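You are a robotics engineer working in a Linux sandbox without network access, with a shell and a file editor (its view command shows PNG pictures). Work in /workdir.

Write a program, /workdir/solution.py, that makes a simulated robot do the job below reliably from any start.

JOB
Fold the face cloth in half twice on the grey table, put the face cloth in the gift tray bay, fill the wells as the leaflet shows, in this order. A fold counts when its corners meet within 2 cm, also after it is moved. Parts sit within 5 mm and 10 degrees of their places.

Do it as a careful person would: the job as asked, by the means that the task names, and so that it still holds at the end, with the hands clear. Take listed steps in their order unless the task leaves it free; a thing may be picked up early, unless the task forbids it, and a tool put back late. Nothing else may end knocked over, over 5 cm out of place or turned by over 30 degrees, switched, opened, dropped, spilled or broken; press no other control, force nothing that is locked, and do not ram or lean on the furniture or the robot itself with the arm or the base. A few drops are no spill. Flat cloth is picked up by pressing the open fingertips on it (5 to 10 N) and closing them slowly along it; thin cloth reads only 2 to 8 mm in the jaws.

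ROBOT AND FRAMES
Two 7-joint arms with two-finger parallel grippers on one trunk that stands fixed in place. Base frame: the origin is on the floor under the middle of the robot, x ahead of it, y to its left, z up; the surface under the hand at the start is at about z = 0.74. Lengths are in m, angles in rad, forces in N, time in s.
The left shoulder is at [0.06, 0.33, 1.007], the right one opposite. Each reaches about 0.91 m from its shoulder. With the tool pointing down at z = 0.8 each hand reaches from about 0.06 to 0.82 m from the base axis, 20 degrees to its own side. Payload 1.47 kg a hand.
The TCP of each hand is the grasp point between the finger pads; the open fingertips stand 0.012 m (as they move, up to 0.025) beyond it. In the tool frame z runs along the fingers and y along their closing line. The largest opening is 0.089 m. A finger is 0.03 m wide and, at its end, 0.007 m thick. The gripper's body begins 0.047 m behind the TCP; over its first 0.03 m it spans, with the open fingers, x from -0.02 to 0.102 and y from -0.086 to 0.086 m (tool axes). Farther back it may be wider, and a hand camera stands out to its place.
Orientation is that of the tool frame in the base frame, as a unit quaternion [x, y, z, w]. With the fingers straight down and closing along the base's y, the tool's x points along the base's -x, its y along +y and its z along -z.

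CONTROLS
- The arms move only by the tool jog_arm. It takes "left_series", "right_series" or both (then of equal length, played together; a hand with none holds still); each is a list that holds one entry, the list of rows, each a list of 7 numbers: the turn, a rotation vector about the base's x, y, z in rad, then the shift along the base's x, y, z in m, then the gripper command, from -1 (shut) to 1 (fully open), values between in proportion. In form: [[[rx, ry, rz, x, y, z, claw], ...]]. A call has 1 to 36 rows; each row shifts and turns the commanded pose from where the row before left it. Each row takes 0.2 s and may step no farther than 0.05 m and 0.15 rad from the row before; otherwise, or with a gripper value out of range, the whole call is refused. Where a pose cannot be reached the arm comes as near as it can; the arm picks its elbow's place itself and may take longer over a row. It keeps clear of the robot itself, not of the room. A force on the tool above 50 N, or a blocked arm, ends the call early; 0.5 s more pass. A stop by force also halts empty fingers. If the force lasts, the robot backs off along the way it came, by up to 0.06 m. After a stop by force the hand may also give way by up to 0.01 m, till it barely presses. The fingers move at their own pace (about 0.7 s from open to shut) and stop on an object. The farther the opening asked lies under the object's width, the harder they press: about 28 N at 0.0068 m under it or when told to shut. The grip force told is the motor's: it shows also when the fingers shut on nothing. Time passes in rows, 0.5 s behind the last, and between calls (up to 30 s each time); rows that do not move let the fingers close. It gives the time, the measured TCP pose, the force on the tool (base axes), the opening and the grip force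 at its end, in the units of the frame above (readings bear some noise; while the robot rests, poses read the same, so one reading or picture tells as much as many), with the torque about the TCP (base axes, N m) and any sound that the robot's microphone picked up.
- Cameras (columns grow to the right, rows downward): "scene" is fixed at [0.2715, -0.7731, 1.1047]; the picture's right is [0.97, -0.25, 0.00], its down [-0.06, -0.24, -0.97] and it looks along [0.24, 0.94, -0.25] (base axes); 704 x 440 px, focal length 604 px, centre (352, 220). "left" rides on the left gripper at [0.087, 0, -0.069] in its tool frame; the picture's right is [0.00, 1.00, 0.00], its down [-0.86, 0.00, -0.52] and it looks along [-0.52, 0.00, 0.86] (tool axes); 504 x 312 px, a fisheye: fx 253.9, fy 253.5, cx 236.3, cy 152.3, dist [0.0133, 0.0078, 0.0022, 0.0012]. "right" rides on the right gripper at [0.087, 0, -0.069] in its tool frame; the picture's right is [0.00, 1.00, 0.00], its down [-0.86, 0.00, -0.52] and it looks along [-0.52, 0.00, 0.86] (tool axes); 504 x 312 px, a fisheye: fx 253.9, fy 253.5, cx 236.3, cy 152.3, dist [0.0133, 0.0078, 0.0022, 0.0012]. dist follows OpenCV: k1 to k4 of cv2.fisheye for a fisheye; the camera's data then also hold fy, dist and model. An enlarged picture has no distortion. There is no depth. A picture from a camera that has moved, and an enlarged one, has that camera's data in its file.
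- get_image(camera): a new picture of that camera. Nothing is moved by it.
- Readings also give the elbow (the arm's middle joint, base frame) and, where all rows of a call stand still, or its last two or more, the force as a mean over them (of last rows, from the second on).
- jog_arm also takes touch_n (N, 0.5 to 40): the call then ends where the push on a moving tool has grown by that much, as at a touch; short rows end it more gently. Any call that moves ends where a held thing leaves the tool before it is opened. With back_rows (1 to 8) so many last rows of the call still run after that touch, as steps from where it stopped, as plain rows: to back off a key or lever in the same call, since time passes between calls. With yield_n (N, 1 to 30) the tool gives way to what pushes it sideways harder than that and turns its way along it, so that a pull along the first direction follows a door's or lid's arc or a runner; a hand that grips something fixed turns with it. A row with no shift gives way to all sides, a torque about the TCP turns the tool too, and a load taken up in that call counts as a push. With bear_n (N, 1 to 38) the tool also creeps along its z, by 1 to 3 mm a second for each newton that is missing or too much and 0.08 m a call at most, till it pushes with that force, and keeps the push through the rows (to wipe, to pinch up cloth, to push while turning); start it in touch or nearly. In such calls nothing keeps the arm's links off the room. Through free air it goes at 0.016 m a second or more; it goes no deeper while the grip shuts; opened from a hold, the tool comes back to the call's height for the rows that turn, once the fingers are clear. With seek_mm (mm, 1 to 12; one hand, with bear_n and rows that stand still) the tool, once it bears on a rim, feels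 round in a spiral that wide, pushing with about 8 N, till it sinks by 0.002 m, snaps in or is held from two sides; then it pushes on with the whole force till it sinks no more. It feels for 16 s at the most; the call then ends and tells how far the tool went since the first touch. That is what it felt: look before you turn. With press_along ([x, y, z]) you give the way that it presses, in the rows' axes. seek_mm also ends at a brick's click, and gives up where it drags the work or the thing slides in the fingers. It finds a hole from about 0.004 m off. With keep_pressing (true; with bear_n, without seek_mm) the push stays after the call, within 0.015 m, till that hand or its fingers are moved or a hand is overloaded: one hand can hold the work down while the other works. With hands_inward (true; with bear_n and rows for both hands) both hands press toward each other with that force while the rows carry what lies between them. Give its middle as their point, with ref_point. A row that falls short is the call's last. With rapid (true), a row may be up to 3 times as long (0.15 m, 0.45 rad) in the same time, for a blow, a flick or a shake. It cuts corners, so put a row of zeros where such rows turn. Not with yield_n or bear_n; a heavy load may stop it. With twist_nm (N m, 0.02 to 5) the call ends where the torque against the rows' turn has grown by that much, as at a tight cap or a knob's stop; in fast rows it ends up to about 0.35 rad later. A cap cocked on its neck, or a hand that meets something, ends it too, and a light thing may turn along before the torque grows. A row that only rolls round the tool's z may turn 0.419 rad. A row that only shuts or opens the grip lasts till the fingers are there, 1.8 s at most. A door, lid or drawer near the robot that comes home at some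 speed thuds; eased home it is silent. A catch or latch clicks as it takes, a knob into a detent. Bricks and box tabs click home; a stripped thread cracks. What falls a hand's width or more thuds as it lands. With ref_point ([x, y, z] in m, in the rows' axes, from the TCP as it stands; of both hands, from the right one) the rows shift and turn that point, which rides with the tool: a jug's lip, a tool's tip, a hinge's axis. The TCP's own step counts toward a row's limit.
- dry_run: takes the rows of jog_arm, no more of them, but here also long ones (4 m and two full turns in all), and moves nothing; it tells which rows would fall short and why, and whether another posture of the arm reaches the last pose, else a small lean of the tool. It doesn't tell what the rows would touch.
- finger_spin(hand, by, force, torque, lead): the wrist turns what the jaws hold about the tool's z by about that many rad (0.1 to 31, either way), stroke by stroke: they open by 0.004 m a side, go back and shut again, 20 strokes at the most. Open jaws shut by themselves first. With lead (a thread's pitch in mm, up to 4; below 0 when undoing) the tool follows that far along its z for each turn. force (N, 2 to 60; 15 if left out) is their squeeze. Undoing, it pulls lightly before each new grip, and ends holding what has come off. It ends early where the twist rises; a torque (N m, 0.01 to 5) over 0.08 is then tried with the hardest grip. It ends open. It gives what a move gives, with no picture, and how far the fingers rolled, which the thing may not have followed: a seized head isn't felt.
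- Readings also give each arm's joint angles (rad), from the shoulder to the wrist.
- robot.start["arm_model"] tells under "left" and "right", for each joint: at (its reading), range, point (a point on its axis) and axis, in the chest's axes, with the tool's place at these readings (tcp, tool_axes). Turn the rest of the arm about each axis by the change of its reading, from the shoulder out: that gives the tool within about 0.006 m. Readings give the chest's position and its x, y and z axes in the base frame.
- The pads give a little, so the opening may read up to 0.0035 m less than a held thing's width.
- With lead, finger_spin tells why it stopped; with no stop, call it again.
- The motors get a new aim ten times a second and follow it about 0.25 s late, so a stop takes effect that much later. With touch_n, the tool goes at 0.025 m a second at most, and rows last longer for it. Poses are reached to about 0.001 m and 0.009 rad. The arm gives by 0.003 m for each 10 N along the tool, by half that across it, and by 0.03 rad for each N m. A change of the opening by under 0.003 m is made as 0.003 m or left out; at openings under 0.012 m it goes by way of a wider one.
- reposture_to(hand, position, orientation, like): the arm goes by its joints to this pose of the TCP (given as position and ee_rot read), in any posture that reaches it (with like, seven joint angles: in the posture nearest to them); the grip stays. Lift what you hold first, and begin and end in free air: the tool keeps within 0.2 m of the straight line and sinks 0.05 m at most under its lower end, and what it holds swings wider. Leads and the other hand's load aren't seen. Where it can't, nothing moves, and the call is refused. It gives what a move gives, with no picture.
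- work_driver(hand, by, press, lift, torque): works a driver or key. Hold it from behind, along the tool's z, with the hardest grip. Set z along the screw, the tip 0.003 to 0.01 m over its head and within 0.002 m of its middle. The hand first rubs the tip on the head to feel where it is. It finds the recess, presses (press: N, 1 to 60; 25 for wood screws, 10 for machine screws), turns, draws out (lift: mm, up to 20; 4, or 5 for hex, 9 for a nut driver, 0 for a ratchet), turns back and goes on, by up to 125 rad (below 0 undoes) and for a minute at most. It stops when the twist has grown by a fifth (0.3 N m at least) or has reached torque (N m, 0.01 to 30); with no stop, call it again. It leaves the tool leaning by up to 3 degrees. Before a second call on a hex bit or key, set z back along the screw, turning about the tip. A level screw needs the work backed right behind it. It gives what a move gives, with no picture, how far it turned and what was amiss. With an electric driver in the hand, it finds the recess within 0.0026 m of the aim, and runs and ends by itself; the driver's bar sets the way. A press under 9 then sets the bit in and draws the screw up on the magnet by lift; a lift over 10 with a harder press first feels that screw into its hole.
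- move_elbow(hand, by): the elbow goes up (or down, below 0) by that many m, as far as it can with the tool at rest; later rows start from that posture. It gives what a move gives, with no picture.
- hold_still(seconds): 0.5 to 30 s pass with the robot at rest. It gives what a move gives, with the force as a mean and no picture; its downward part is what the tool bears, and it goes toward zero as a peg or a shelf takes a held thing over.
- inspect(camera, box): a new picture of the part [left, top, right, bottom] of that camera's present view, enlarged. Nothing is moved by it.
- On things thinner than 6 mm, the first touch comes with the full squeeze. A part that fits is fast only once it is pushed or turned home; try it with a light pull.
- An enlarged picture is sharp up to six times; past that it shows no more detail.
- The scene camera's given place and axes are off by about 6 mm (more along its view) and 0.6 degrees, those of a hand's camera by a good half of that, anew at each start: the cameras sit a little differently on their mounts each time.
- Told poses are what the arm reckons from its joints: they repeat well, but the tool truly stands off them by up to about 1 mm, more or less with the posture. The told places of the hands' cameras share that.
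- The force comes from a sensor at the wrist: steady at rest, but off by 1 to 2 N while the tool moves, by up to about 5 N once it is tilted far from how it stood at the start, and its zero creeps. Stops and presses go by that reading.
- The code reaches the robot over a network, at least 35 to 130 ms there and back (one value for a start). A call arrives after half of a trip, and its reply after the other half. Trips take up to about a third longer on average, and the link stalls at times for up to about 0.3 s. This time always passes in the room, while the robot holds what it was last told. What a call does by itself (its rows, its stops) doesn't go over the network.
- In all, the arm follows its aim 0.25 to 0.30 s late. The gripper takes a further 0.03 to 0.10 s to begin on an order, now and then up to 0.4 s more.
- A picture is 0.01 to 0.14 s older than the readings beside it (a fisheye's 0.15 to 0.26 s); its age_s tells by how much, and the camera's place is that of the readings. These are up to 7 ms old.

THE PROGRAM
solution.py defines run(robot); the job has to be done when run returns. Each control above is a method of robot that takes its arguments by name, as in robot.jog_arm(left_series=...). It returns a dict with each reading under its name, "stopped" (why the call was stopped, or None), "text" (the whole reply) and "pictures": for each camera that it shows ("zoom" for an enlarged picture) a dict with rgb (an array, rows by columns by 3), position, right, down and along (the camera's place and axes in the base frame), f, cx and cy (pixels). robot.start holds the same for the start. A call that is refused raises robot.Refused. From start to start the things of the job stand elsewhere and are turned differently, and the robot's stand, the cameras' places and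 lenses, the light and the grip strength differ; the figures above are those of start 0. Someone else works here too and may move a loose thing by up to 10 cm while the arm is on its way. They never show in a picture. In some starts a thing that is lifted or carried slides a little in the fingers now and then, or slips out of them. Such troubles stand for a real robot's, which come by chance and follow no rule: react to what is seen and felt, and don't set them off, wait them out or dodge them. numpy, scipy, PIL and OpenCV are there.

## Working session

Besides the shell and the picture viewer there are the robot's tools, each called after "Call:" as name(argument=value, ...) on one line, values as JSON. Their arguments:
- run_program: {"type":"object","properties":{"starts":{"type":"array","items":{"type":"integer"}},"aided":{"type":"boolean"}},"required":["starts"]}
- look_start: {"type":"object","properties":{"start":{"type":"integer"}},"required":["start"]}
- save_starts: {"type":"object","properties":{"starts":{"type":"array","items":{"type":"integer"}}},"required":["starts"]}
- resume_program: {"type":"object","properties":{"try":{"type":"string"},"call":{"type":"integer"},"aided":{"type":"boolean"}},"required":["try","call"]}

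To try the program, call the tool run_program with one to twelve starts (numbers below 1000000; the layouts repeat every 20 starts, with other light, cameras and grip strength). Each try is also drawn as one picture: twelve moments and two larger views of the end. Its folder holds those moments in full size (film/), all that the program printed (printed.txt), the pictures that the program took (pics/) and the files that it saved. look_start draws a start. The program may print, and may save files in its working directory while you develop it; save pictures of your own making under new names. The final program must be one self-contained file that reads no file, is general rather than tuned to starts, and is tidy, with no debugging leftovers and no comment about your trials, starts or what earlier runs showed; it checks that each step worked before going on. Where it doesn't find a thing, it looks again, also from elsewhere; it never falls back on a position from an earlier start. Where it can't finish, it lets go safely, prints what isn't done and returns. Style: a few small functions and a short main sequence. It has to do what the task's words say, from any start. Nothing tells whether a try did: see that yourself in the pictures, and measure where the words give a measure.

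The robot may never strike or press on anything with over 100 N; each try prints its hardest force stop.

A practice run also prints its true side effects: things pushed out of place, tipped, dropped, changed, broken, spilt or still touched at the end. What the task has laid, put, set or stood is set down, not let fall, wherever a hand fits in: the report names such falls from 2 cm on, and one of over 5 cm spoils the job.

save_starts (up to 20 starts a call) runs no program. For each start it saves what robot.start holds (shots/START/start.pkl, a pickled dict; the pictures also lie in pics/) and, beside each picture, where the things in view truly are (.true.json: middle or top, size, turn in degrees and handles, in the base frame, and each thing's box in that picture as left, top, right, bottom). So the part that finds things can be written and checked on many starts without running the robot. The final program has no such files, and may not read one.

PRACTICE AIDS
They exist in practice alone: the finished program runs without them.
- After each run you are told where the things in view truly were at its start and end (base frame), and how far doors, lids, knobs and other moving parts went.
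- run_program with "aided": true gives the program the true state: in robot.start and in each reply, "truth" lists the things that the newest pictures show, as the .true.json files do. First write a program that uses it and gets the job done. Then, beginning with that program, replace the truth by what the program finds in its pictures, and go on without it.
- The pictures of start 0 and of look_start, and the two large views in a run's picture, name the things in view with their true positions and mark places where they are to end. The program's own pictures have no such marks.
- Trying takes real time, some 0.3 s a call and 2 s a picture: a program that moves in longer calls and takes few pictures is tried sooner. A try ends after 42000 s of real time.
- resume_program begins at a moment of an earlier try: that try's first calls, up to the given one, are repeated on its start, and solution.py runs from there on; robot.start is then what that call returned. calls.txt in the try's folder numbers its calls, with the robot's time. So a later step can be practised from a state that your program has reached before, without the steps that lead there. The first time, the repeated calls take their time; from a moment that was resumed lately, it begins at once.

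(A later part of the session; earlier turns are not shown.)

```bash
cd /workdir; cat src/a_head.py src/b_arms.py src/c_see.py
```

```text
"""Folds the face cloth twice, lays it in the gift tray's bay and fills the wells.

Lengths are in m and angles in degrees, in the base frame. Everything is found with the hand cameras.
"""
from collections import namedtuple
from itertools import permutations

import cv2
import numpy as np
from scipy.ndimage import gaussian_filter1d, maximum_filter1d
from scipy.optimize import least_squares
from scipy.spatial.transform import Rotation

MM = 0.001
TABLE = 0.74
UP = np.array([0.0, 0.0, 1.0])
OPEN = 0.0888
SHOULDER = {"left": np.array([0.06, 0.33, 1.007]), "right": np.array([0.06, -0.33, 1.007])}

# width and height of a part, radius of the circle that its top shows, and how far down the fingers take it
Shape = namedtuple("Shape", "width height top grip")
SOAP = Shape(0.038, 0.025, 0.0178, 0.0105)
VIAL = Shape(0.025, 0.068, 0.0085, 0.044)
BALM = Shape(0.018, 0.064, 0.009, 0.040)
SOAP_HUES = {"red": -5, "orange": 16, "yellow": 50, "green": 130, "blue": 221, "purple": 257}

# The tray's frame lies amid the six large wells, with y toward the bay. The wells are in the leaflet's order.
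Well = namedtuple("Well", "kind shape at")
WELLS = [
    Well("red", SOAP, (-0.060, 0.0275)), Well("orange", SOAP, (0.0, 0.0275)), Well("yellow", SOAP, (0.060, 0.0275)),
    Well("green", SOAP, (-0.060, -0.0275)), Well("blue", SOAP, (0.0, -0.0275)), Well("purple", SOAP, (0.060, -0.0275)),
    Well("vial", VIAL, (0.074, -0.0767)), Well("vial", VIAL, (0.034, -0.0767)),
    Well("balm", BALM, (-0.004, -0.0767)), Well("balm", BALM, (-0.040, -0.0767)), Well("balm", BALM, (-0.076, -0.0767)),
]
SHAPES = {well.kind: well.shape for well in WELLS}
TRAY_MIDDLE, TRAY_HALF = (0.0, 0.0715), (0.1, 0.175)
BAY_MIDDLE, BAY_HALF = (0.0, 0.149), (0.096, 0.093)
FLOOR, FOAM, WALL = TABLE + 0.004, TABLE + 0.016, TABLE + 0.024


class Trouble(Exception):
    """A step cannot be done."""


# ---------------------------------------------------------------- geometry

def unit(v):
    return v / np.linalg.norm(v)


def dist(a, b):
    return np.linalg.norm(np.subtract(a, b), axis=-1)


def heading(v):
    return np.degrees(np.arctan2(v[1], v[0]))


def toward(angle):
    return np.stack([np.cos(np.radians(angle)), np.sin(np.radians(angle))], -1)


def wrap(angle):
    return (angle + 180) % 360 - 180


def cross(a, b):
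    return a[..., 0] * b[..., 1] - a[..., 1] * b[..., 0]


def at_height(xy, z):
    xy = np.asarray(xy, float)
    return np.concatenate([xy, np.full(xy.shape[:-1] + (1,), z)], -1)


def on_tray(tray, local):
    """Base-frame place of points given in the frame of a tray (x, y, angle)."""
    local = np.asarray(local, float)
    return tray[:2] + local[..., :1] * toward(tray[2]) + local[..., 1:] * toward(tray[2] + 90)


def off_tray(tray, xy):
    """How far points lie outside the tray; below 0 inside it."""
    d = xy - on_tray(tray, TRAY_MIDDLE)
    return np.maximum(abs(d @ toward(tray[2])) - TRAY_HALF[0], abs(d @ toward(tray[2] + 90)) - TRAY_HALF[1])


def tool(facing, lean=0.0, roll=0.0):
    """Fingers down, the camera toward `facing`; the fingers swung that way by `lean`, and to its right by `roll`."""
    return Rotation.from_euler("ZYX", [facing, -lean, -roll], degrees=True).as_matrix() @ np.diag([1.0, -1.0, -1.0])


def facing_and_lean(turn):
    return np.array([wrap(heading(-turn[:2, 1]) - 90), np.degrees(np.arctan2(turn[2, 0], -turn[2, 2]))])


def tip_length(opening):
    """How far the fingertips stand beyond the TCP: they swing on links as the jaws move."""
    return np.sqrt(0.055 ** 2 - (opening / 2 - 0.0089) ** 2) - 0.030


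def tips_at(xy, z, turn, opening=0.01):
    """The TCP that puts the middle of the fingertips over xy and their lowest edge at height z."""
    return at_height(xy, z + 0.015 * abs(turn[2, 0])) - turn[:, 2] * tip_length(opening)


def in_reach(hand, tcp, turn, spare=0.0):
    wrist = tcp - 0.247 * turn[:, 2] - SHOULDER[hand]
    along = wrist @ turn[:, 2]
    return np.hypot(along, np.linalg.norm(wrist - along * turn[:, 2]) - 0.076) < 0.617 - spare


def least_lean(hand, xy, z, facing):
    """The least lean with which the fingertips reach a place, or 90."""
    for lean in range(75):
        turn = tool(facing, lean)
        if in_reach(hand, tips_at(xy, z, turn), turn):
            return lean
    return 90


def outward(hand, xy):
    return heading(xy[:2] - SHOULDER[hand][:2])


def within_reach(hand, via, point, spare=0.0):
    """A Via swung about a point toward the shoulder, no farther than is needed to reach it."""
    for angle in np.radians(np.arange(0, 50, 2)):
        swing = Rotation.from_rotvec(angle * at_height(toward(outward(hand, point) - 90), 0)).as_matrix()
        swung = Via(point + swing @ (via.tcp - point), swing @ via.turn, via.opening)
        if in_reach(hand, swung.tcp, swung.turn, spare):
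            break
    return swung


# ---------------------------------------------------------------- arms and cameras

# A point of a hand's way; what is None stays as it is.
Via = namedtuple("Via", "tcp turn opening", defaults=(None, None, None))
REST = {"left": Via((0.36, 0.46, 1.05), tool(10, 10)), "right": Via((0.33, -0.40, 1.05), tool(-10, 10))}
MIDDLE_FACING = {"left": -60, "right": 50}


class Arms:
    def __init__(self, robot):
        self.robot, self.now = robot, robot.start
        self.asked = {hand: min(self.width(hand), OPEN) for hand in SHOULDER}
        self.mount = {hand: np.zeros(6) for hand in SHOULDER}
        self.lens = {}
        for hand in SHOULDER:
            picture, (tcp, turn) = robot.start["pictures"][hand], self.pose(hand)
            self.lens[hand] = dict(picture, position=(np.array(picture["position"]) - tcp) @ turn,
                                   axes=turn.T @ camera_axes(picture), cast=colour_cast(picture["rgb"]))

    def pose(self, hand):
        return np.array(self.now[hand + "_position"]), Rotation.from_quat(self.now[hand + "_ee_rot"]).as_matrix()

    def width(self, hand):
        return self.now[hand + "_width"]

    def move(self, ways, step=0.045, swing=0.14, **options):
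        """Takes each hand along its list of Vias, together. Tells whether the call was stopped."""
        state = {hand: Via(*self.pose(hand), self.asked[hand]) for hand in ways}
        rows = {hand: [] for hand in ways}
        for vias in zip(*ways.values()):
            legs = {}
            for hand, via in zip(ways, vias):
                old = state[hand]
                new = state[hand] = Via(*(o if n is None else n for o, n in zip(old, via)))
                legs[hand] = np.r_[Rotation.from_matrix(new.turn @ old.turn.T).as_rotvec(), np.subtract(new.tcp, old.tcp)]
            count = 1 + int(max(max(dist(leg[:3], 0) / swing, dist(leg[3:], 0) / step) for leg in legs.values()))
            for hand, leg in legs.items():
                rows[hand] += [[*leg / count, state[hand].opening / OPEN * 2 - 1]] * count
        for first in range(0, len(rows[hand]), 36):
            series = {hand + "_series": [np.array(rows[hand][first:first + 36]).tolist()] for hand in ways}
            self.now = self.robot.jog_arm(**series, **options)
            if self.now["stopped"]:
                break
        self.asked.update({hand: state[hand].opening for hand in ways})
        return bool(self.now["stopped"])

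    def glide(self, ways):
        """A brisk move through free air. The wrist turns the way that keeps it off its stop."""
        legs = {hand: [self.halfway(hand, via), via, Via()] for hand, via in ways.items()}
        if self.move(legs, step=0.08, swing=0.3, rapid=True):
            raise Trouble("a hand was stopped on its way: " + self.now["stopped"])

    def halfway(self, hand, via):
        tcp, turn = self.pose(hand)
        goal = Via(*(o if n is None else n for o, n in zip((tcp, turn, None), via)))
        facings, leans = np.transpose([facing_and_lean(turn), facing_and_lean(goal.turn)])
        facings = wrap(facings - MIDDLE_FACING[hand]) + MIDDLE_FACING[hand]
        return Via((tcp + goal.tcp) / 2, tool(facings.mean(), leans.mean()), via.opening)

    def arrived(self, hand, via):
        tcp, turn = self.pose(hand)
        return dist(tcp, via.tcp) < 0.015 and (via.turn is None or dist(turn, via.turn).max() < 0.1)

    def travel(self, **ways):
        """Brings empty hands to their Vias; an arm that gets stuck on the way goes on in another posture."""
        self.glide(ways)
        for hand, via in ways.items():
            if not self.arrived(hand, via):
                self.glide({hand: Via(self.pose(hand)[0] + 0.06 * unit(SHOULDER[hand] + UP - self.pose(hand)[0]))})
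                self.reposture(hand, via)
                self.glide({hand: via})
            if not self.arrived(hand, via):
                raise Trouble(f"the {hand} hand cannot reach {np.round(via.tcp, 2)}")

    def reposture(self, hand, via):
        """Goes to above a Via, in the posture from which the arm stretches out without meeting a joint's end."""
        side = -1 if hand == "left" else 1
        like = [side * 1.0, 0.5, -side * 1.0, 2.0, 0.0, 1.0, 0.0]
        high = Via(at_height(via.tcp[:2], max(via.tcp[2], TABLE + 0.17)), self.pose(hand)[1] if via.turn is None else via.turn)
        high = within_reach(hand, high, high.tcp, 0.02)
        self.now = self.robot.reposture_to(hand=hand, position=high.tcp.tolist(), like=like,
                                           orientation=Rotation.from_matrix(high.turn).as_quat().tolist())

    def view(self, hand, point, facing, distance, lean=22, slant=0):
        """The Via from which the camera sees a point, `slant` degrees off straight down toward `facing`."""
        turn = tool(facing, lean)
        camera = point - distance * tool(facing, slant)[:, 2]
        return within_reach(hand, Via(camera - turn @ self.lens[hand]["position"], turn), point, 0.012)

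    def picture(self, hand, point, radius):
        """An undistorted picture of what lies within about `radius` of a point."""
        (tcp, turn), lens = self.pose(hand), self.lens[hand]
        ray = ((point - tcp) @ turn - lens["position"]) @ lens["axes"]
        middle = np.array([lens["cx"], lens["cy"]]) + lens["f"] * np.arccos(unit(ray)[2]) * unit(ray[:2])
        half = lens["f"] * np.arctan(radius / dist(ray, 0))
        size = np.array(lens["rgb"].shape[1::-1])
        box = np.r_[np.clip(middle - half, 0, size - 40), np.clip(middle + half, 40, size)]
        picture = self.robot.inspect(camera=hand, box=[int(v) for v in box])["pictures"]["zoom"]
        picture = dict(picture, hand=hand, axes=camera_axes(picture), body=turn @ lens["axes"],
                       rgb=without_cast(picture["rgb"], lens["cast"]))
        return without_fingers(remounted(picture, self.mount[hand]), tcp, turn, self.width(hand))

    def look(self, hand, point, facing, distance, radius, lean=22, slant=0):
        self.travel(**{hand: self.view(hand, point, facing, distance, lean, slant)})
        return self.picture(hand, point, radius)


# ---------------------------------------------------------------- pictures

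def camera_axes(picture):
    return np.array([picture["right"], picture["down"], picture["along"]], float).T


def colour_cast(rgb):
    """The tint that a camera gives to grey things, from a wide view of the mostly grey room."""
    rgb = rgb[(rgb.min(2) > 40) & (rgb.max(2) < 240)].astype(np.float32)
    tint = rgb / rgb.mean(1, keepdims=True)
    cast = np.median(tint, 0)
    for _ in range(3):
        cast = np.median(tint[dist(tint, cast) < 0.12], 0)
    return cast


def without_cast(rgb, cast):
    return np.minimum(cv2.GaussianBlur(rgb.astype(np.float32), (0, 0), 1.0) / cast, 255 / cast.max())


def without_fingers(picture, tcp, turn, opening):
    """The picture with nan where the hand's own fingers are."""
    hidden = np.zeros(picture["rgb"].shape[:2], np.uint8)
    for side in (-1, 1):
        finger = [[x, side * (opening / 2 + y), tip_length(opening) - back] for x in (-0.02, 0.02)
                  for back, y in ((-0.004, -0.004), (-0.004, 0.012), (0.06, -0.004), (0.06, 0.04))]
        cv2.fillConvexPoly(hidden, cv2.convexHull(pixels(picture, tcp + finger @ turn.T).astype(np.int32)), 1)
    return dict(picture, rgb=np.where(hidden[..., None], np.float32("nan"), picture["rgb"]))


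def remounted(picture, error):
    """The picture with its camera shifted and turned on the mount by `error`."""
    body = picture["body"]
    return dict(picture, position=picture["position"] + body @ error[:3],
                axes=Rotation.from_rotvec(body @ error[3:]).as_matrix() @ picture["axes"])


def pixels(picture, points):
    seen = (points - picture["position"]) @ picture["axes"]
    return picture["f"] * seen[..., :2] / np.maximum(seen[..., 2:], 1e-4) + [picture["cx"], picture["cy"]]


def places(picture, uv, z):
    rays = at_height((uv - [picture["cx"], picture["cy"]]) / picture["f"], 1.0) @ picture["axes"].T
    return (picture["position"] + rays * (z - picture["position"][2]) / rays[..., 2:])[..., :2]


def colours(picture, xy, z):
    """The colours seen at a sheet of points at height z; nan outside the picture."""
    uv = pixels(picture, at_height(xy, z)).astype(np.float32)
    return cv2.remap(picture["rgb"], uv[..., 0], uv[..., 1], cv2.INTER_LINEAR, borderValue=(np.nan,) * 3)


def grid(middle, half):
    low, high = np.subtract(middle, half), np.add(middle, half)
    return np.stack(np.meshgrid(*(np.arange(a, b, MM) for a, b in zip(low, high)), indexing="ij"), -1)


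def roundness(pictures, xy, z, radius):
    """For each point of a grid, how well (up to 1) the pictures show a level circle round it at height z."""
    total, count = 0, 0
    for picture in pictures:
        dx, dy = np.gradient(colours(picture, xy, z), axis=(0, 1))
        edge = ((dx + 1j * dy) ** 2).sum(2)
        count, edge = count + np.isfinite(edge), np.nan_to_num(edge)
        total = total + edge / (abs(edge) + 60)
    edge = total / np.maximum(count, min(2, len(pictures)))
    span = np.arange(-int(radius / MM) - 4, int(radius / MM) + 5)
    offset = span[:, None] + 1j * span
    ring = np.exp(-0.5 * ((abs(offset) - radius / MM) / 1.1) ** 2)
    ring = ring / ring.sum() * np.exp(2j * np.angle(offset))
    return cv2.filter2D(edge.real, -1, ring.real) + cv2.filter2D(edge.imag, -1, ring.imag)


def tints(pictures, xy, z):
    """Hue, saturation and brightness that each picture shows at a grid of points at height z."""
    seen = [colours(picture, xy, z) for picture in pictures]
    return [(np.isfinite(rgb[..., 0]), *cv2.split(cv2.cvtColor(np.nan_to_num(rgb), cv2.COLOR_RGB2HSV))) for rgb in seen]


def share(sheets, radius, test):
    """For each point of the grid, the share of a ring round it whose tints pass a test."""
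    passed = sum(shown & test(*hsv) for shown, *hsv in sheets) / np.maximum(sum(shown for shown, *_ in sheets), min(2, len(sheets)))
    span = np.arange(-20, 21)
    ring = np.exp(-0.5 * (abs(span[:, None] + 1j * span) - radius / MM) ** 2)
    return cv2.filter2D(passed, -1, ring / ring.sum())


def peaks(score, xy, least):
    top = (score >= cv2.dilate(score, np.ones((25, 25)))) & (score > least)
    return xy[top][np.argsort(-score[top])]


def circle(picture, middle, z, radius):
    """The exact middle of a level circle near `middle`, from where the colour round it ends; or None."""
    rays = toward(np.arange(0, 360, 6.0))
    radii = np.arange(radius + 4 * MM, radius - 4 * MM, -0.2 * MM)
    terms = np.c_[rays, np.ones(len(rays))]
    for _ in range(3):
        seen = np.log(colours(picture, middle + rays[:, None] * radii[:, None], z) + 10)
        if np.isnan(seen).any():
            return None
        change = dist(seen, seen[:, :5].mean(1, keepdims=True))
        edge = radii[(change > np.minimum(0.5 * change.max(1, keepdims=True), 0.3)).argmax(1)]
        kept = np.ones(len(rays), bool)
        for _ in range(4):
            fit = np.linalg.lstsq(terms[kept], edge[kept], rcond=None)[0]
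            miss = abs(terms @ fit - edge)
            kept = miss < max(0.5 * MM, 2 * np.median(miss))
        middle = middle + fit[:2]
    return middle if np.median(miss) < 0.2 * MM + 0.03 * radius and abs(fit[2] - radius) < 2 * MM else None
```

```bash
cd /workdir; cat src/d_scene.py src/e_parts.py src/z_main.py
```

```text
# ---------------------------------------------------------------- tray, table and parts

Part = namedtuple("Part", "kind at")
CLOSE = 0.2  # parts and wells are sighted from the same distance, so that what is left of the camera's error cancels


def well_circle(well, filled):
    """Height and radius of the circle that a well shows: its rim, or the top of its part."""
    return (FLOOR + well.shape.height, well.shape.top) if filled else (FOAM, well.shape.width / 2 + 0.7 * MM)


def find_tray(picture, near, within, filled=()):
    """The tray's (x, y, angle) from the pattern of its wells, or None. Given a rough angle, half of them will do."""
    xy = grid(near[:2], within + 0.12)
    circles = [well_circle(well, well in filled) for well in WELLS]
    scores = {c: roundness([picture], xy, *c) for c in set(circles)}
    lenient = {c: cv2.dilate(score, np.ones((3, 3))) for c, score in scores.items()}
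    local = np.array([well.at for well in WELLS])
    angles = np.arange(0, 360, 1.5) if len(near) == 2 else near[2] + np.arange(-30, 31, 1.0)
    needed = 10 if len(near) == 2 else 5
    best, tray = 0, None
    for anchor in (1, 4):
        offsets = local - local[anchor]
        turned = offsets[:, :1, None] * toward(angles) + offsets[:, 1:, None] * toward(angles + 90)
        for start in peaks(scores[circles[anchor]], xy, 0.25)[:20]:
            cells = np.clip(np.rint((start + turned - xy[0, 0]) / MM).astype(int), 0, np.array(xy.shape[:2]) - 1)
            seen = np.array([lenient[c][cell[:, 0], cell[:, 1]] for c, cell in zip(circles, cells)])
            fits = seen.mean(0) * ((seen > 0.3).sum(0) >= needed)
            angle = angles[fits.argmax()]
            origin = on_tray(np.r_[start, angle], -local[anchor])
            if fits.max() > best and abs(origin - near[:2]).max() < within:
                best, tray = fits.max(), np.r_[origin, wrap(angle)]
    return tray


def search_tray(arms, filled=()):
    for spot in ((0.62, -0.1), (0.55, 0.1), (0.55, -0.35), (0.7, -0.2), (0.4, -0.1)):
        picture = arms.look("right", at_height(spot, FOAM), 0, 0.42, 0.28, lean=30, slant=10)
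        tray = find_tray(picture, spot, 0.22, filled)
        if tray is not None:
            return tray
    raise Trouble("the gift tray was not found")


def calibrate(arms, pictures, tray):
    """Finds how each camera really sits on its mount, from the wells' rims seen from several sides."""
    sightings = []
    for picture in pictures:
        seen = find_tray(picture, tray, 0.025)
        for well in WELLS if seen is not None else []:
            middle = circle(picture, on_tray(seen, well.at), *well_circle(well, False))
            if middle is not None:
                sightings.append((picture, well.at, pixels(picture, at_height(middle, FOAM))))

    def misfit(x):
        error = {"left": x[:6], "right": x[6:12]}
        misses = [pixels(remounted(p, error[p["hand"]]), at_height(on_tray(x[12:15], at), FOAM + x[15])) - uv
                  for p, at, uv in sightings]
        return np.r_[np.ravel(misses) / 0.5, x[:12] / np.tile([0.003] * 3 + [0.005] * 3, 2), x[15] / (0.5 * MM)]

    x = np.r_[np.zeros(12), tray, 0]
    for loss in ("soft_l1", "cauchy"):
        x = least_squares(misfit, x, loss=loss, f_scale=2, x_scale="jac").x
    arms.mount = {"left": x[:6], "right": x[6:12]}
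    return x[12:15]


def front_edge(pictures, tray, nearest):
    """The x of the table's front edge: the straight border just before the nearest part that all pictures agree on."""
    xy = grid((nearest - 0.04, tray[1] + 0.15), (0.04, 0.25))
    steps = [abs(np.gradient(np.log(colours(p, xy, TABLE).mean(2) + 10), axis=0)) for p in pictures]
    strength = np.ma.median(np.ma.median(np.ma.masked_invalid(steps), axis=2), axis=0).filled(0)
    return xy[gaussian_filter1d(strength, 1.5).argmax(), 0, 0]


def is_brown(hue, saturation, brightness):
    return (abs(wrap(hue - 15)) < 18) & (saturation > 0.3) & (brightness < 180)


def find_parts(pictures, xy, least=0.42):
    """The upright parts within a grid, the clearest first: round tops of the right colour, or a vial's brown shoulder."""
    soap, balm = (roundness(pictures, xy, TABLE + shape.height, shape.top) for shape in (SOAP, BALM))
    sides = tints(pictures, xy, TABLE + 0.018)
    scores = {kind: soap * (share(sides, 0.016, lambda h, s, v: (abs(wrap(h - hue)) < 12) & (s > 0.3)) > 0.4)
              for kind, hue in SOAP_HUES.items()}
    tops = tints(pictures, xy, TABLE + 0.066)
    scores["balm"] = balm * (share(tops, 0.005, lambda h, s, v: (s < 0.2) & (v > 120)) > 0.75)
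    shoulders = tints(pictures, xy, TABLE + 0.044)
    on, beside = (share(shoulders, radius, is_brown) for radius in (0.0105, 0.018))
    scores["vial"] = (1.5 * on - beside) * share(tops, 0.005, lambda h, s, v: (s < 0.25) | (v < 50))
    found = [(score[tuple(np.rint((at - xy[0, 0]) / MM).astype(int))] + (kind != "balm"), Part(kind, at))
             for kind, score in scores.items() for at in peaks(score, xy, least)]
    parts = []
    for _, part in sorted(found, key=lambda item: -item[0]):
        if all(dist(part.at, p.at) > (SHAPES[part.kind].width + SHAPES[p.kind].width) / 2 - 3 * MM for p in parts):
            parts.append(part)
    return parts


class Scene:
    """What is known of the table: the tray, the front edge, the loose parts and the wells filled so far."""

    def __init__(self, arms):
        self.arms, self.filled = arms, []
        arms.travel(left=REST["left"]._replace(opening=OPEN), right=Via(arms.pose("right")[0] + 0.03 * UP, None, OPEN))
        self.tray = search_tray(arms)
        pictures = self.overview()
        wells = at_height(on_tray(self.tray, (0, -0.02)), FOAM)
        close = [arms.look("right", wells, facing, CLOSE, 0.13) for facing in (90, 0, -90)]
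        arms.travel(right=REST["right"])
        between = at_height(self.tray[:2] + [-0.08, 0.1], FOAM)
        pictures += [arms.look("left", between, facing, 0.42, 0.28, 35, 15) for facing in (-90, -10)]
        arms.travel(left=REST["left"])
        self.tray = calibrate(arms, pictures + close, self.tray)
        pictures = [remounted(picture, arms.mount[picture["hand"]]) for picture in pictures]
        self.note_parts(pictures)
        self.edge = front_edge(pictures, self.tray, min([part.at[0] for part in self.parts] + [self.tray[0] - 0.2]))

    def overview(self):
        """Three pictures of the table before the tray, from different sides."""
        views = (((-0.17, 0.20), 0, 22, 5), ((-0.17, 0.08), 170, 8, -20), ((-0.16, 0.02), 80, 22, 5))
        return [self.arms.look("right", at_height(self.tray[:2] + shift, TABLE), facing, 0.4, 0.28, lean, slant)
                for shift, facing, lean, slant in views]

    def note_parts(self, pictures):
        wanted = [well.kind for well in WELLS if well not in self.filled]
        self.parts = []
        for part in find_parts(pictures, grid(self.tray[:2] + [-0.13, 0.17], (0.2, 0.38))):
            if part.kind in wanted and off_tray(self.tray, part.at) > 0:
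                wanted.remove(part.kind)
                self.parts.append(part)

    def standing(self, but=None):
        """Place, radius and top of each part, loose or in its well."""
        parts = [(p.at, SHAPES[p.kind], TABLE) for p in self.parts if p is not but]
        parts += [(on_tray(self.tray, well.at), well.shape, FLOOR) for well in self.filled]
        return [(at, shape.width / 2, ground + shape.height) for at, shape, ground in parts]


# ---------------------------------------------------------------- moving the parts

def hand_points(shape, turn, opening):
    """Points on the fingers and on the rim of the part between them, from the middle of the part's foot."""
    tips = (shape.height - shape.grip + 0.015 * turn[2, 0]) * UP
    fingers = [[x, side * (opening / 2 + out * (0.007 + 0.45 * up)), -up]
               for x in (-0.015, 0, 0.015) for side in (-1, 1) for out in (0, 1) for up in np.arange(0, 0.07, 0.015)]
    return tips + fingers @ turn.T, at_height(shape.width / 2 * toward(np.arange(0, 360, 30.0)), 0)


def best_facing(scene, part, lean, opening):
    """The facing that reaches a part and leaves the fingers most room beside the other parts and the tray."""
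    def merit(facing):
        turn = tool(facing, lean)
        points = at_height(part.at, TABLE) + hand_points(SHAPES[part.kind], turn, opening)[0]
        gaps = [np.maximum(off_tray(scene.tray, points[:, :2]), points[:, 2] - WALL)]
        gaps += [np.maximum(dist(points[:, :2], at) - radius, points[:, 2] - top) for at, radius, top in scene.standing(part)]
        reached = in_reach("right", tips_at(part.at, TABLE + SHAPES[part.kind].height, turn), turn)
        return reached + min(np.min(gaps), 0.012) - 3e-5 * abs(facing)
    return max(range(-70, 121, 10), key=merit)


def sight_part(scene, part, facing):
    """Where a part stands exactly, seen from straight above; None if it is not there."""
    shape = SHAPES[part.kind]
    top = TABLE + shape.height
    picture = scene.arms.look("right", at_height(part.at, top), facing, CLOSE, 0.06)
    xy = grid(part.at, 0.045)
    if shape is SOAP:
        seen = peaks(roundness([picture], xy, top, shape.top), xy, 0.3)
    else:
        seen = [p.at for p in find_parts([picture], xy, 0.3) if p.kind == part.kind]
    for at in seen:
        if dist(at, part.at) < 0.012:
            exact = circle(picture, at, top - 0.012 * (shape is VIAL), shape.width / 2 - 0.7 * MM * (shape is SOAP))
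            return at if exact is None else exact
    return None


def holds(arms, shape):
    return 0.6 * shape.width < arms.width("right") < shape.width + 0.004


def pick(scene, part, lean):
    """Takes a part with the right hand. Gives the place of its foot in the tool frame, or None."""
    arms, shape = scene.arms, SHAPES[part.kind]
    opening = arms.asked["right"] = shape.width + 0.014
    facing = best_facing(scene, part, lean, opening)
    turn = tool(facing, lean)
    at = sight_part(scene, part, facing)
    if at is None:
        return None
    grasp = tips_at(at + 0.006 * turn[2, 0] * toward(facing), TABLE + shape.height - shape.grip, turn, shape.width)
    above = Via(at_height(grasp[:2], TABLE + 0.115), turn)
    arms.move({"right": [above, Via(grasp + (shape.grip + 0.006) * UP), Via()]})
    if not arms.move({"right": [Via(grasp, turn)]}, touch_n=4):
        arms.move({"right": [Via(grasp, turn, 0.0), Via()]})
        if holds(arms, shape):
            scene.parts = [p for p in scene.parts if p is not part]
            tcp, turn = arms.pose("right")
            return (at_height(at, TABLE) - tcp) @ turn * [1, 0, 1]
    arms.move({"right": [Via(opening=opening), above]})
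    return None


def foot_at(foot, xy, z, turn):
    return Via(at_height(xy, z) - turn @ foot, turn)


def foot_place(arms, foot):
    tcp, turn = arms.pose("right")
    return tcp + turn @ foot


def low_route(scene, shape, start, end, turns):
    """The places of a carried part's foot, one for each of the hand's turns, on the lowest way past all else."""
    points = np.array([np.vstack(hand_points(shape, turn, shape.width)) for turn in turns])
    share = np.linspace(0, 1, len(turns))[:, None]
    routes = []
    for bend in np.arange(-0.1, 0.11, 0.02):
        for skew in (0.6, 1, 1.7):
            line = start + share * (end - start) + bend * np.sin(np.pi * share ** skew) * toward(heading(end - start) + 90)
            xy = line[:, None] + points[..., :2]
            tops = [np.where(off_tray(scene.tray, xy) < 0.008, WALL, TABLE - 0.004)]
            tops += [np.where(dist(xy, at) < radius + 0.008, top, 0) for at, radius, top in scene.standing()]
            z = maximum_filter1d((np.max(tops, 0) - points[..., 2]).max(1), 3) + 0.01
            cost = dist(line[1:], line[:-1]) @ (z[1:] - TABLE + 0.02) + (line[1:-1, 0] < scene.edge + 0.05).sum() * MM
            routes.append((cost, np.c_[line, z]))
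    return min(routes, key=lambda route: route[0])[1]


def carry(scene, shape, foot, xy, turn):
    """Brings the held part low over xy, where a slip does least harm. Tells whether it is still held."""
    arms = scene.arms
    start = foot_place(arms, foot)[:2]
    count = 5 + int(dist(start, xy) / 0.022)
    turns = [tool(*angles) for angles in np.linspace(facing_and_lean(arms.pose("right")[1]), facing_and_lean(turn), count)]
    way = [foot_at(foot, place[:2], place[2], t) for place, t in zip(low_route(scene, shape, start, xy, turns), turns)]
    return not arms.move({"right": [way[0], *way, Via()]}, step=0.035) and holds(arms, shape)


def let_go(arms, shape):
    tcp, _ = arms.pose("right")
    arms.move({"right": [Via(opening=shape.width + 0.007), Via(), Via(at_height(tcp[:2], TABLE + 0.12))]})


def set_down(scene, kind, foot, xy):
    """Stands the held part on the table. Tells whether it got there."""
    arms, shape = scene.arms, SHAPES[kind]
    turn = arms.pose("right")[1]
    arrived = carry(scene, shape, foot, xy, turn)
    if arrived:
        arms.move({"right": [foot_at(foot, xy, TABLE - 0.006, turn)]}, touch_n=3)
        scene.parts.append(Part(kind, xy))
    let_go(arms, shape)
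    return arrived


def free_spot(scene, near, below_y=np.inf):
    """A roomy place on the table before the tray, and not far from `near`."""
    xy = grid((scene.edge + 0.1, scene.tray[1] + 0.08), (0.07, 0.16))[::4, ::4].reshape(-1, 2)
    room = [dist(xy, at) - radius for at, radius, _ in scene.standing()]
    room += [off_tray(scene.tray, xy), below_y - xy[:, 1] + 0.045]
    return xy[(np.minimum(np.min(room, 0), 0.045) - 0.03 * dist(xy, near)).argmax()]


def sight_well(scene, well, facing):
    """Where an empty well lies exactly, after bringing the tray's place up to date; None if it is not seen there."""
    picture = scene.arms.look("right", at_height(on_tray(scene.tray, well.at), FOAM), facing, CLOSE, 0.13)
    tray = find_tray(picture, scene.tray, 0.025, scene.filled)
    if tray is None:
        return None
    scene.tray = tray
    return circle(picture, on_tray(tray, well.at), *well_circle(well, False))


def insert(arms, foot, xy, turn):
    """Lowers the held part into a well, feeling for it if it meets the rim. Tells whether it is in."""
    arms.move({"right": [foot_at(foot, xy, FOAM + 0.01, turn), Via()]}, step=0.02)
    miss = xy - foot_place(arms, foot)[:2]
    tcp, turn = arms.pose("right")
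    over = tcp + at_height(miss, -0.002)
    arms.move({"right": [Via(over, turn), Via(over - (FOAM + 0.01 - FLOOR) * UP)]}, touch_n=3)
    if foot_place(arms, foot)[2] > FLOOR + 0.007:
        arms.move({"right": [Via()] * 3}, bear_n=6, seek_mm=5, press_along=[0, 0, -1])
    return foot_place(arms, foot)[2] < FLOOR + 0.007


def fill(scene, well):
    """One attempt to bring a part into its well. Tells whether it is in."""
    arms, facing = scene.arms, (scene.tray[2] + 90) % 180 - 90
    parts = [p for p in scene.parts if p.kind == well.kind]
    xy = sight_well(scene, well, facing) if parts else None
    if xy is None:
        return False
    part = min(parts, key=lambda p: dist(p.at, xy))
    lean = max(least_lean("right", xy, FLOOR + 0.03, facing),
               least_lean("right", part.at, TABLE + 0.03, outward("right", part.at)))
    foot = pick(scene, part, lean)
    if foot is None:
        return False
    arrived = carry(scene, well.shape, foot, xy, tool(facing, lean))
    if arrived and not insert(arms, foot, xy, tool(facing, lean)):
        set_down(scene, well.kind, foot, free_spot(scene, xy))
        return False
    let_go(arms, well.shape)
    return arrived


def fill_wells(scene):
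    for well in WELLS:
        for _ in range(2):
            if fill(scene, well):
                scene.filled.append(well)
                break
            scene.arms.asked["right"] = OPEN
            scene.tray = search_tray(scene.arms, scene.filled)
            scene.note_parts(scene.overview())
        else:
            print("not done: the well of a", well.kind)


def clear_room(scene, below_y):
    """Moves the parts that would stand in the way of the folding further to the right."""
    for _ in range(8):
        in_way = [p for p in scene.parts if p.at[1] > below_y + 0.06 * (SHAPES[p.kind] is SOAP)]
        if not in_way:
            return
        part = min(in_way, key=lambda p: p.at[1])
        foot = pick(scene, part, least_lean("right", part.at, TABLE + 0.03, outward("right", part.at)))
        if foot is None or not set_down(scene, part.kind, foot, free_spot(scene, part.at, below_y - 0.01)):
            scene.arms.asked["right"] = OPEN
            scene.note_parts(scene.overview())
def run(robot):
    arms = Arms(robot)
    scene = Scene(arms)
    fill_wells(scene)
```

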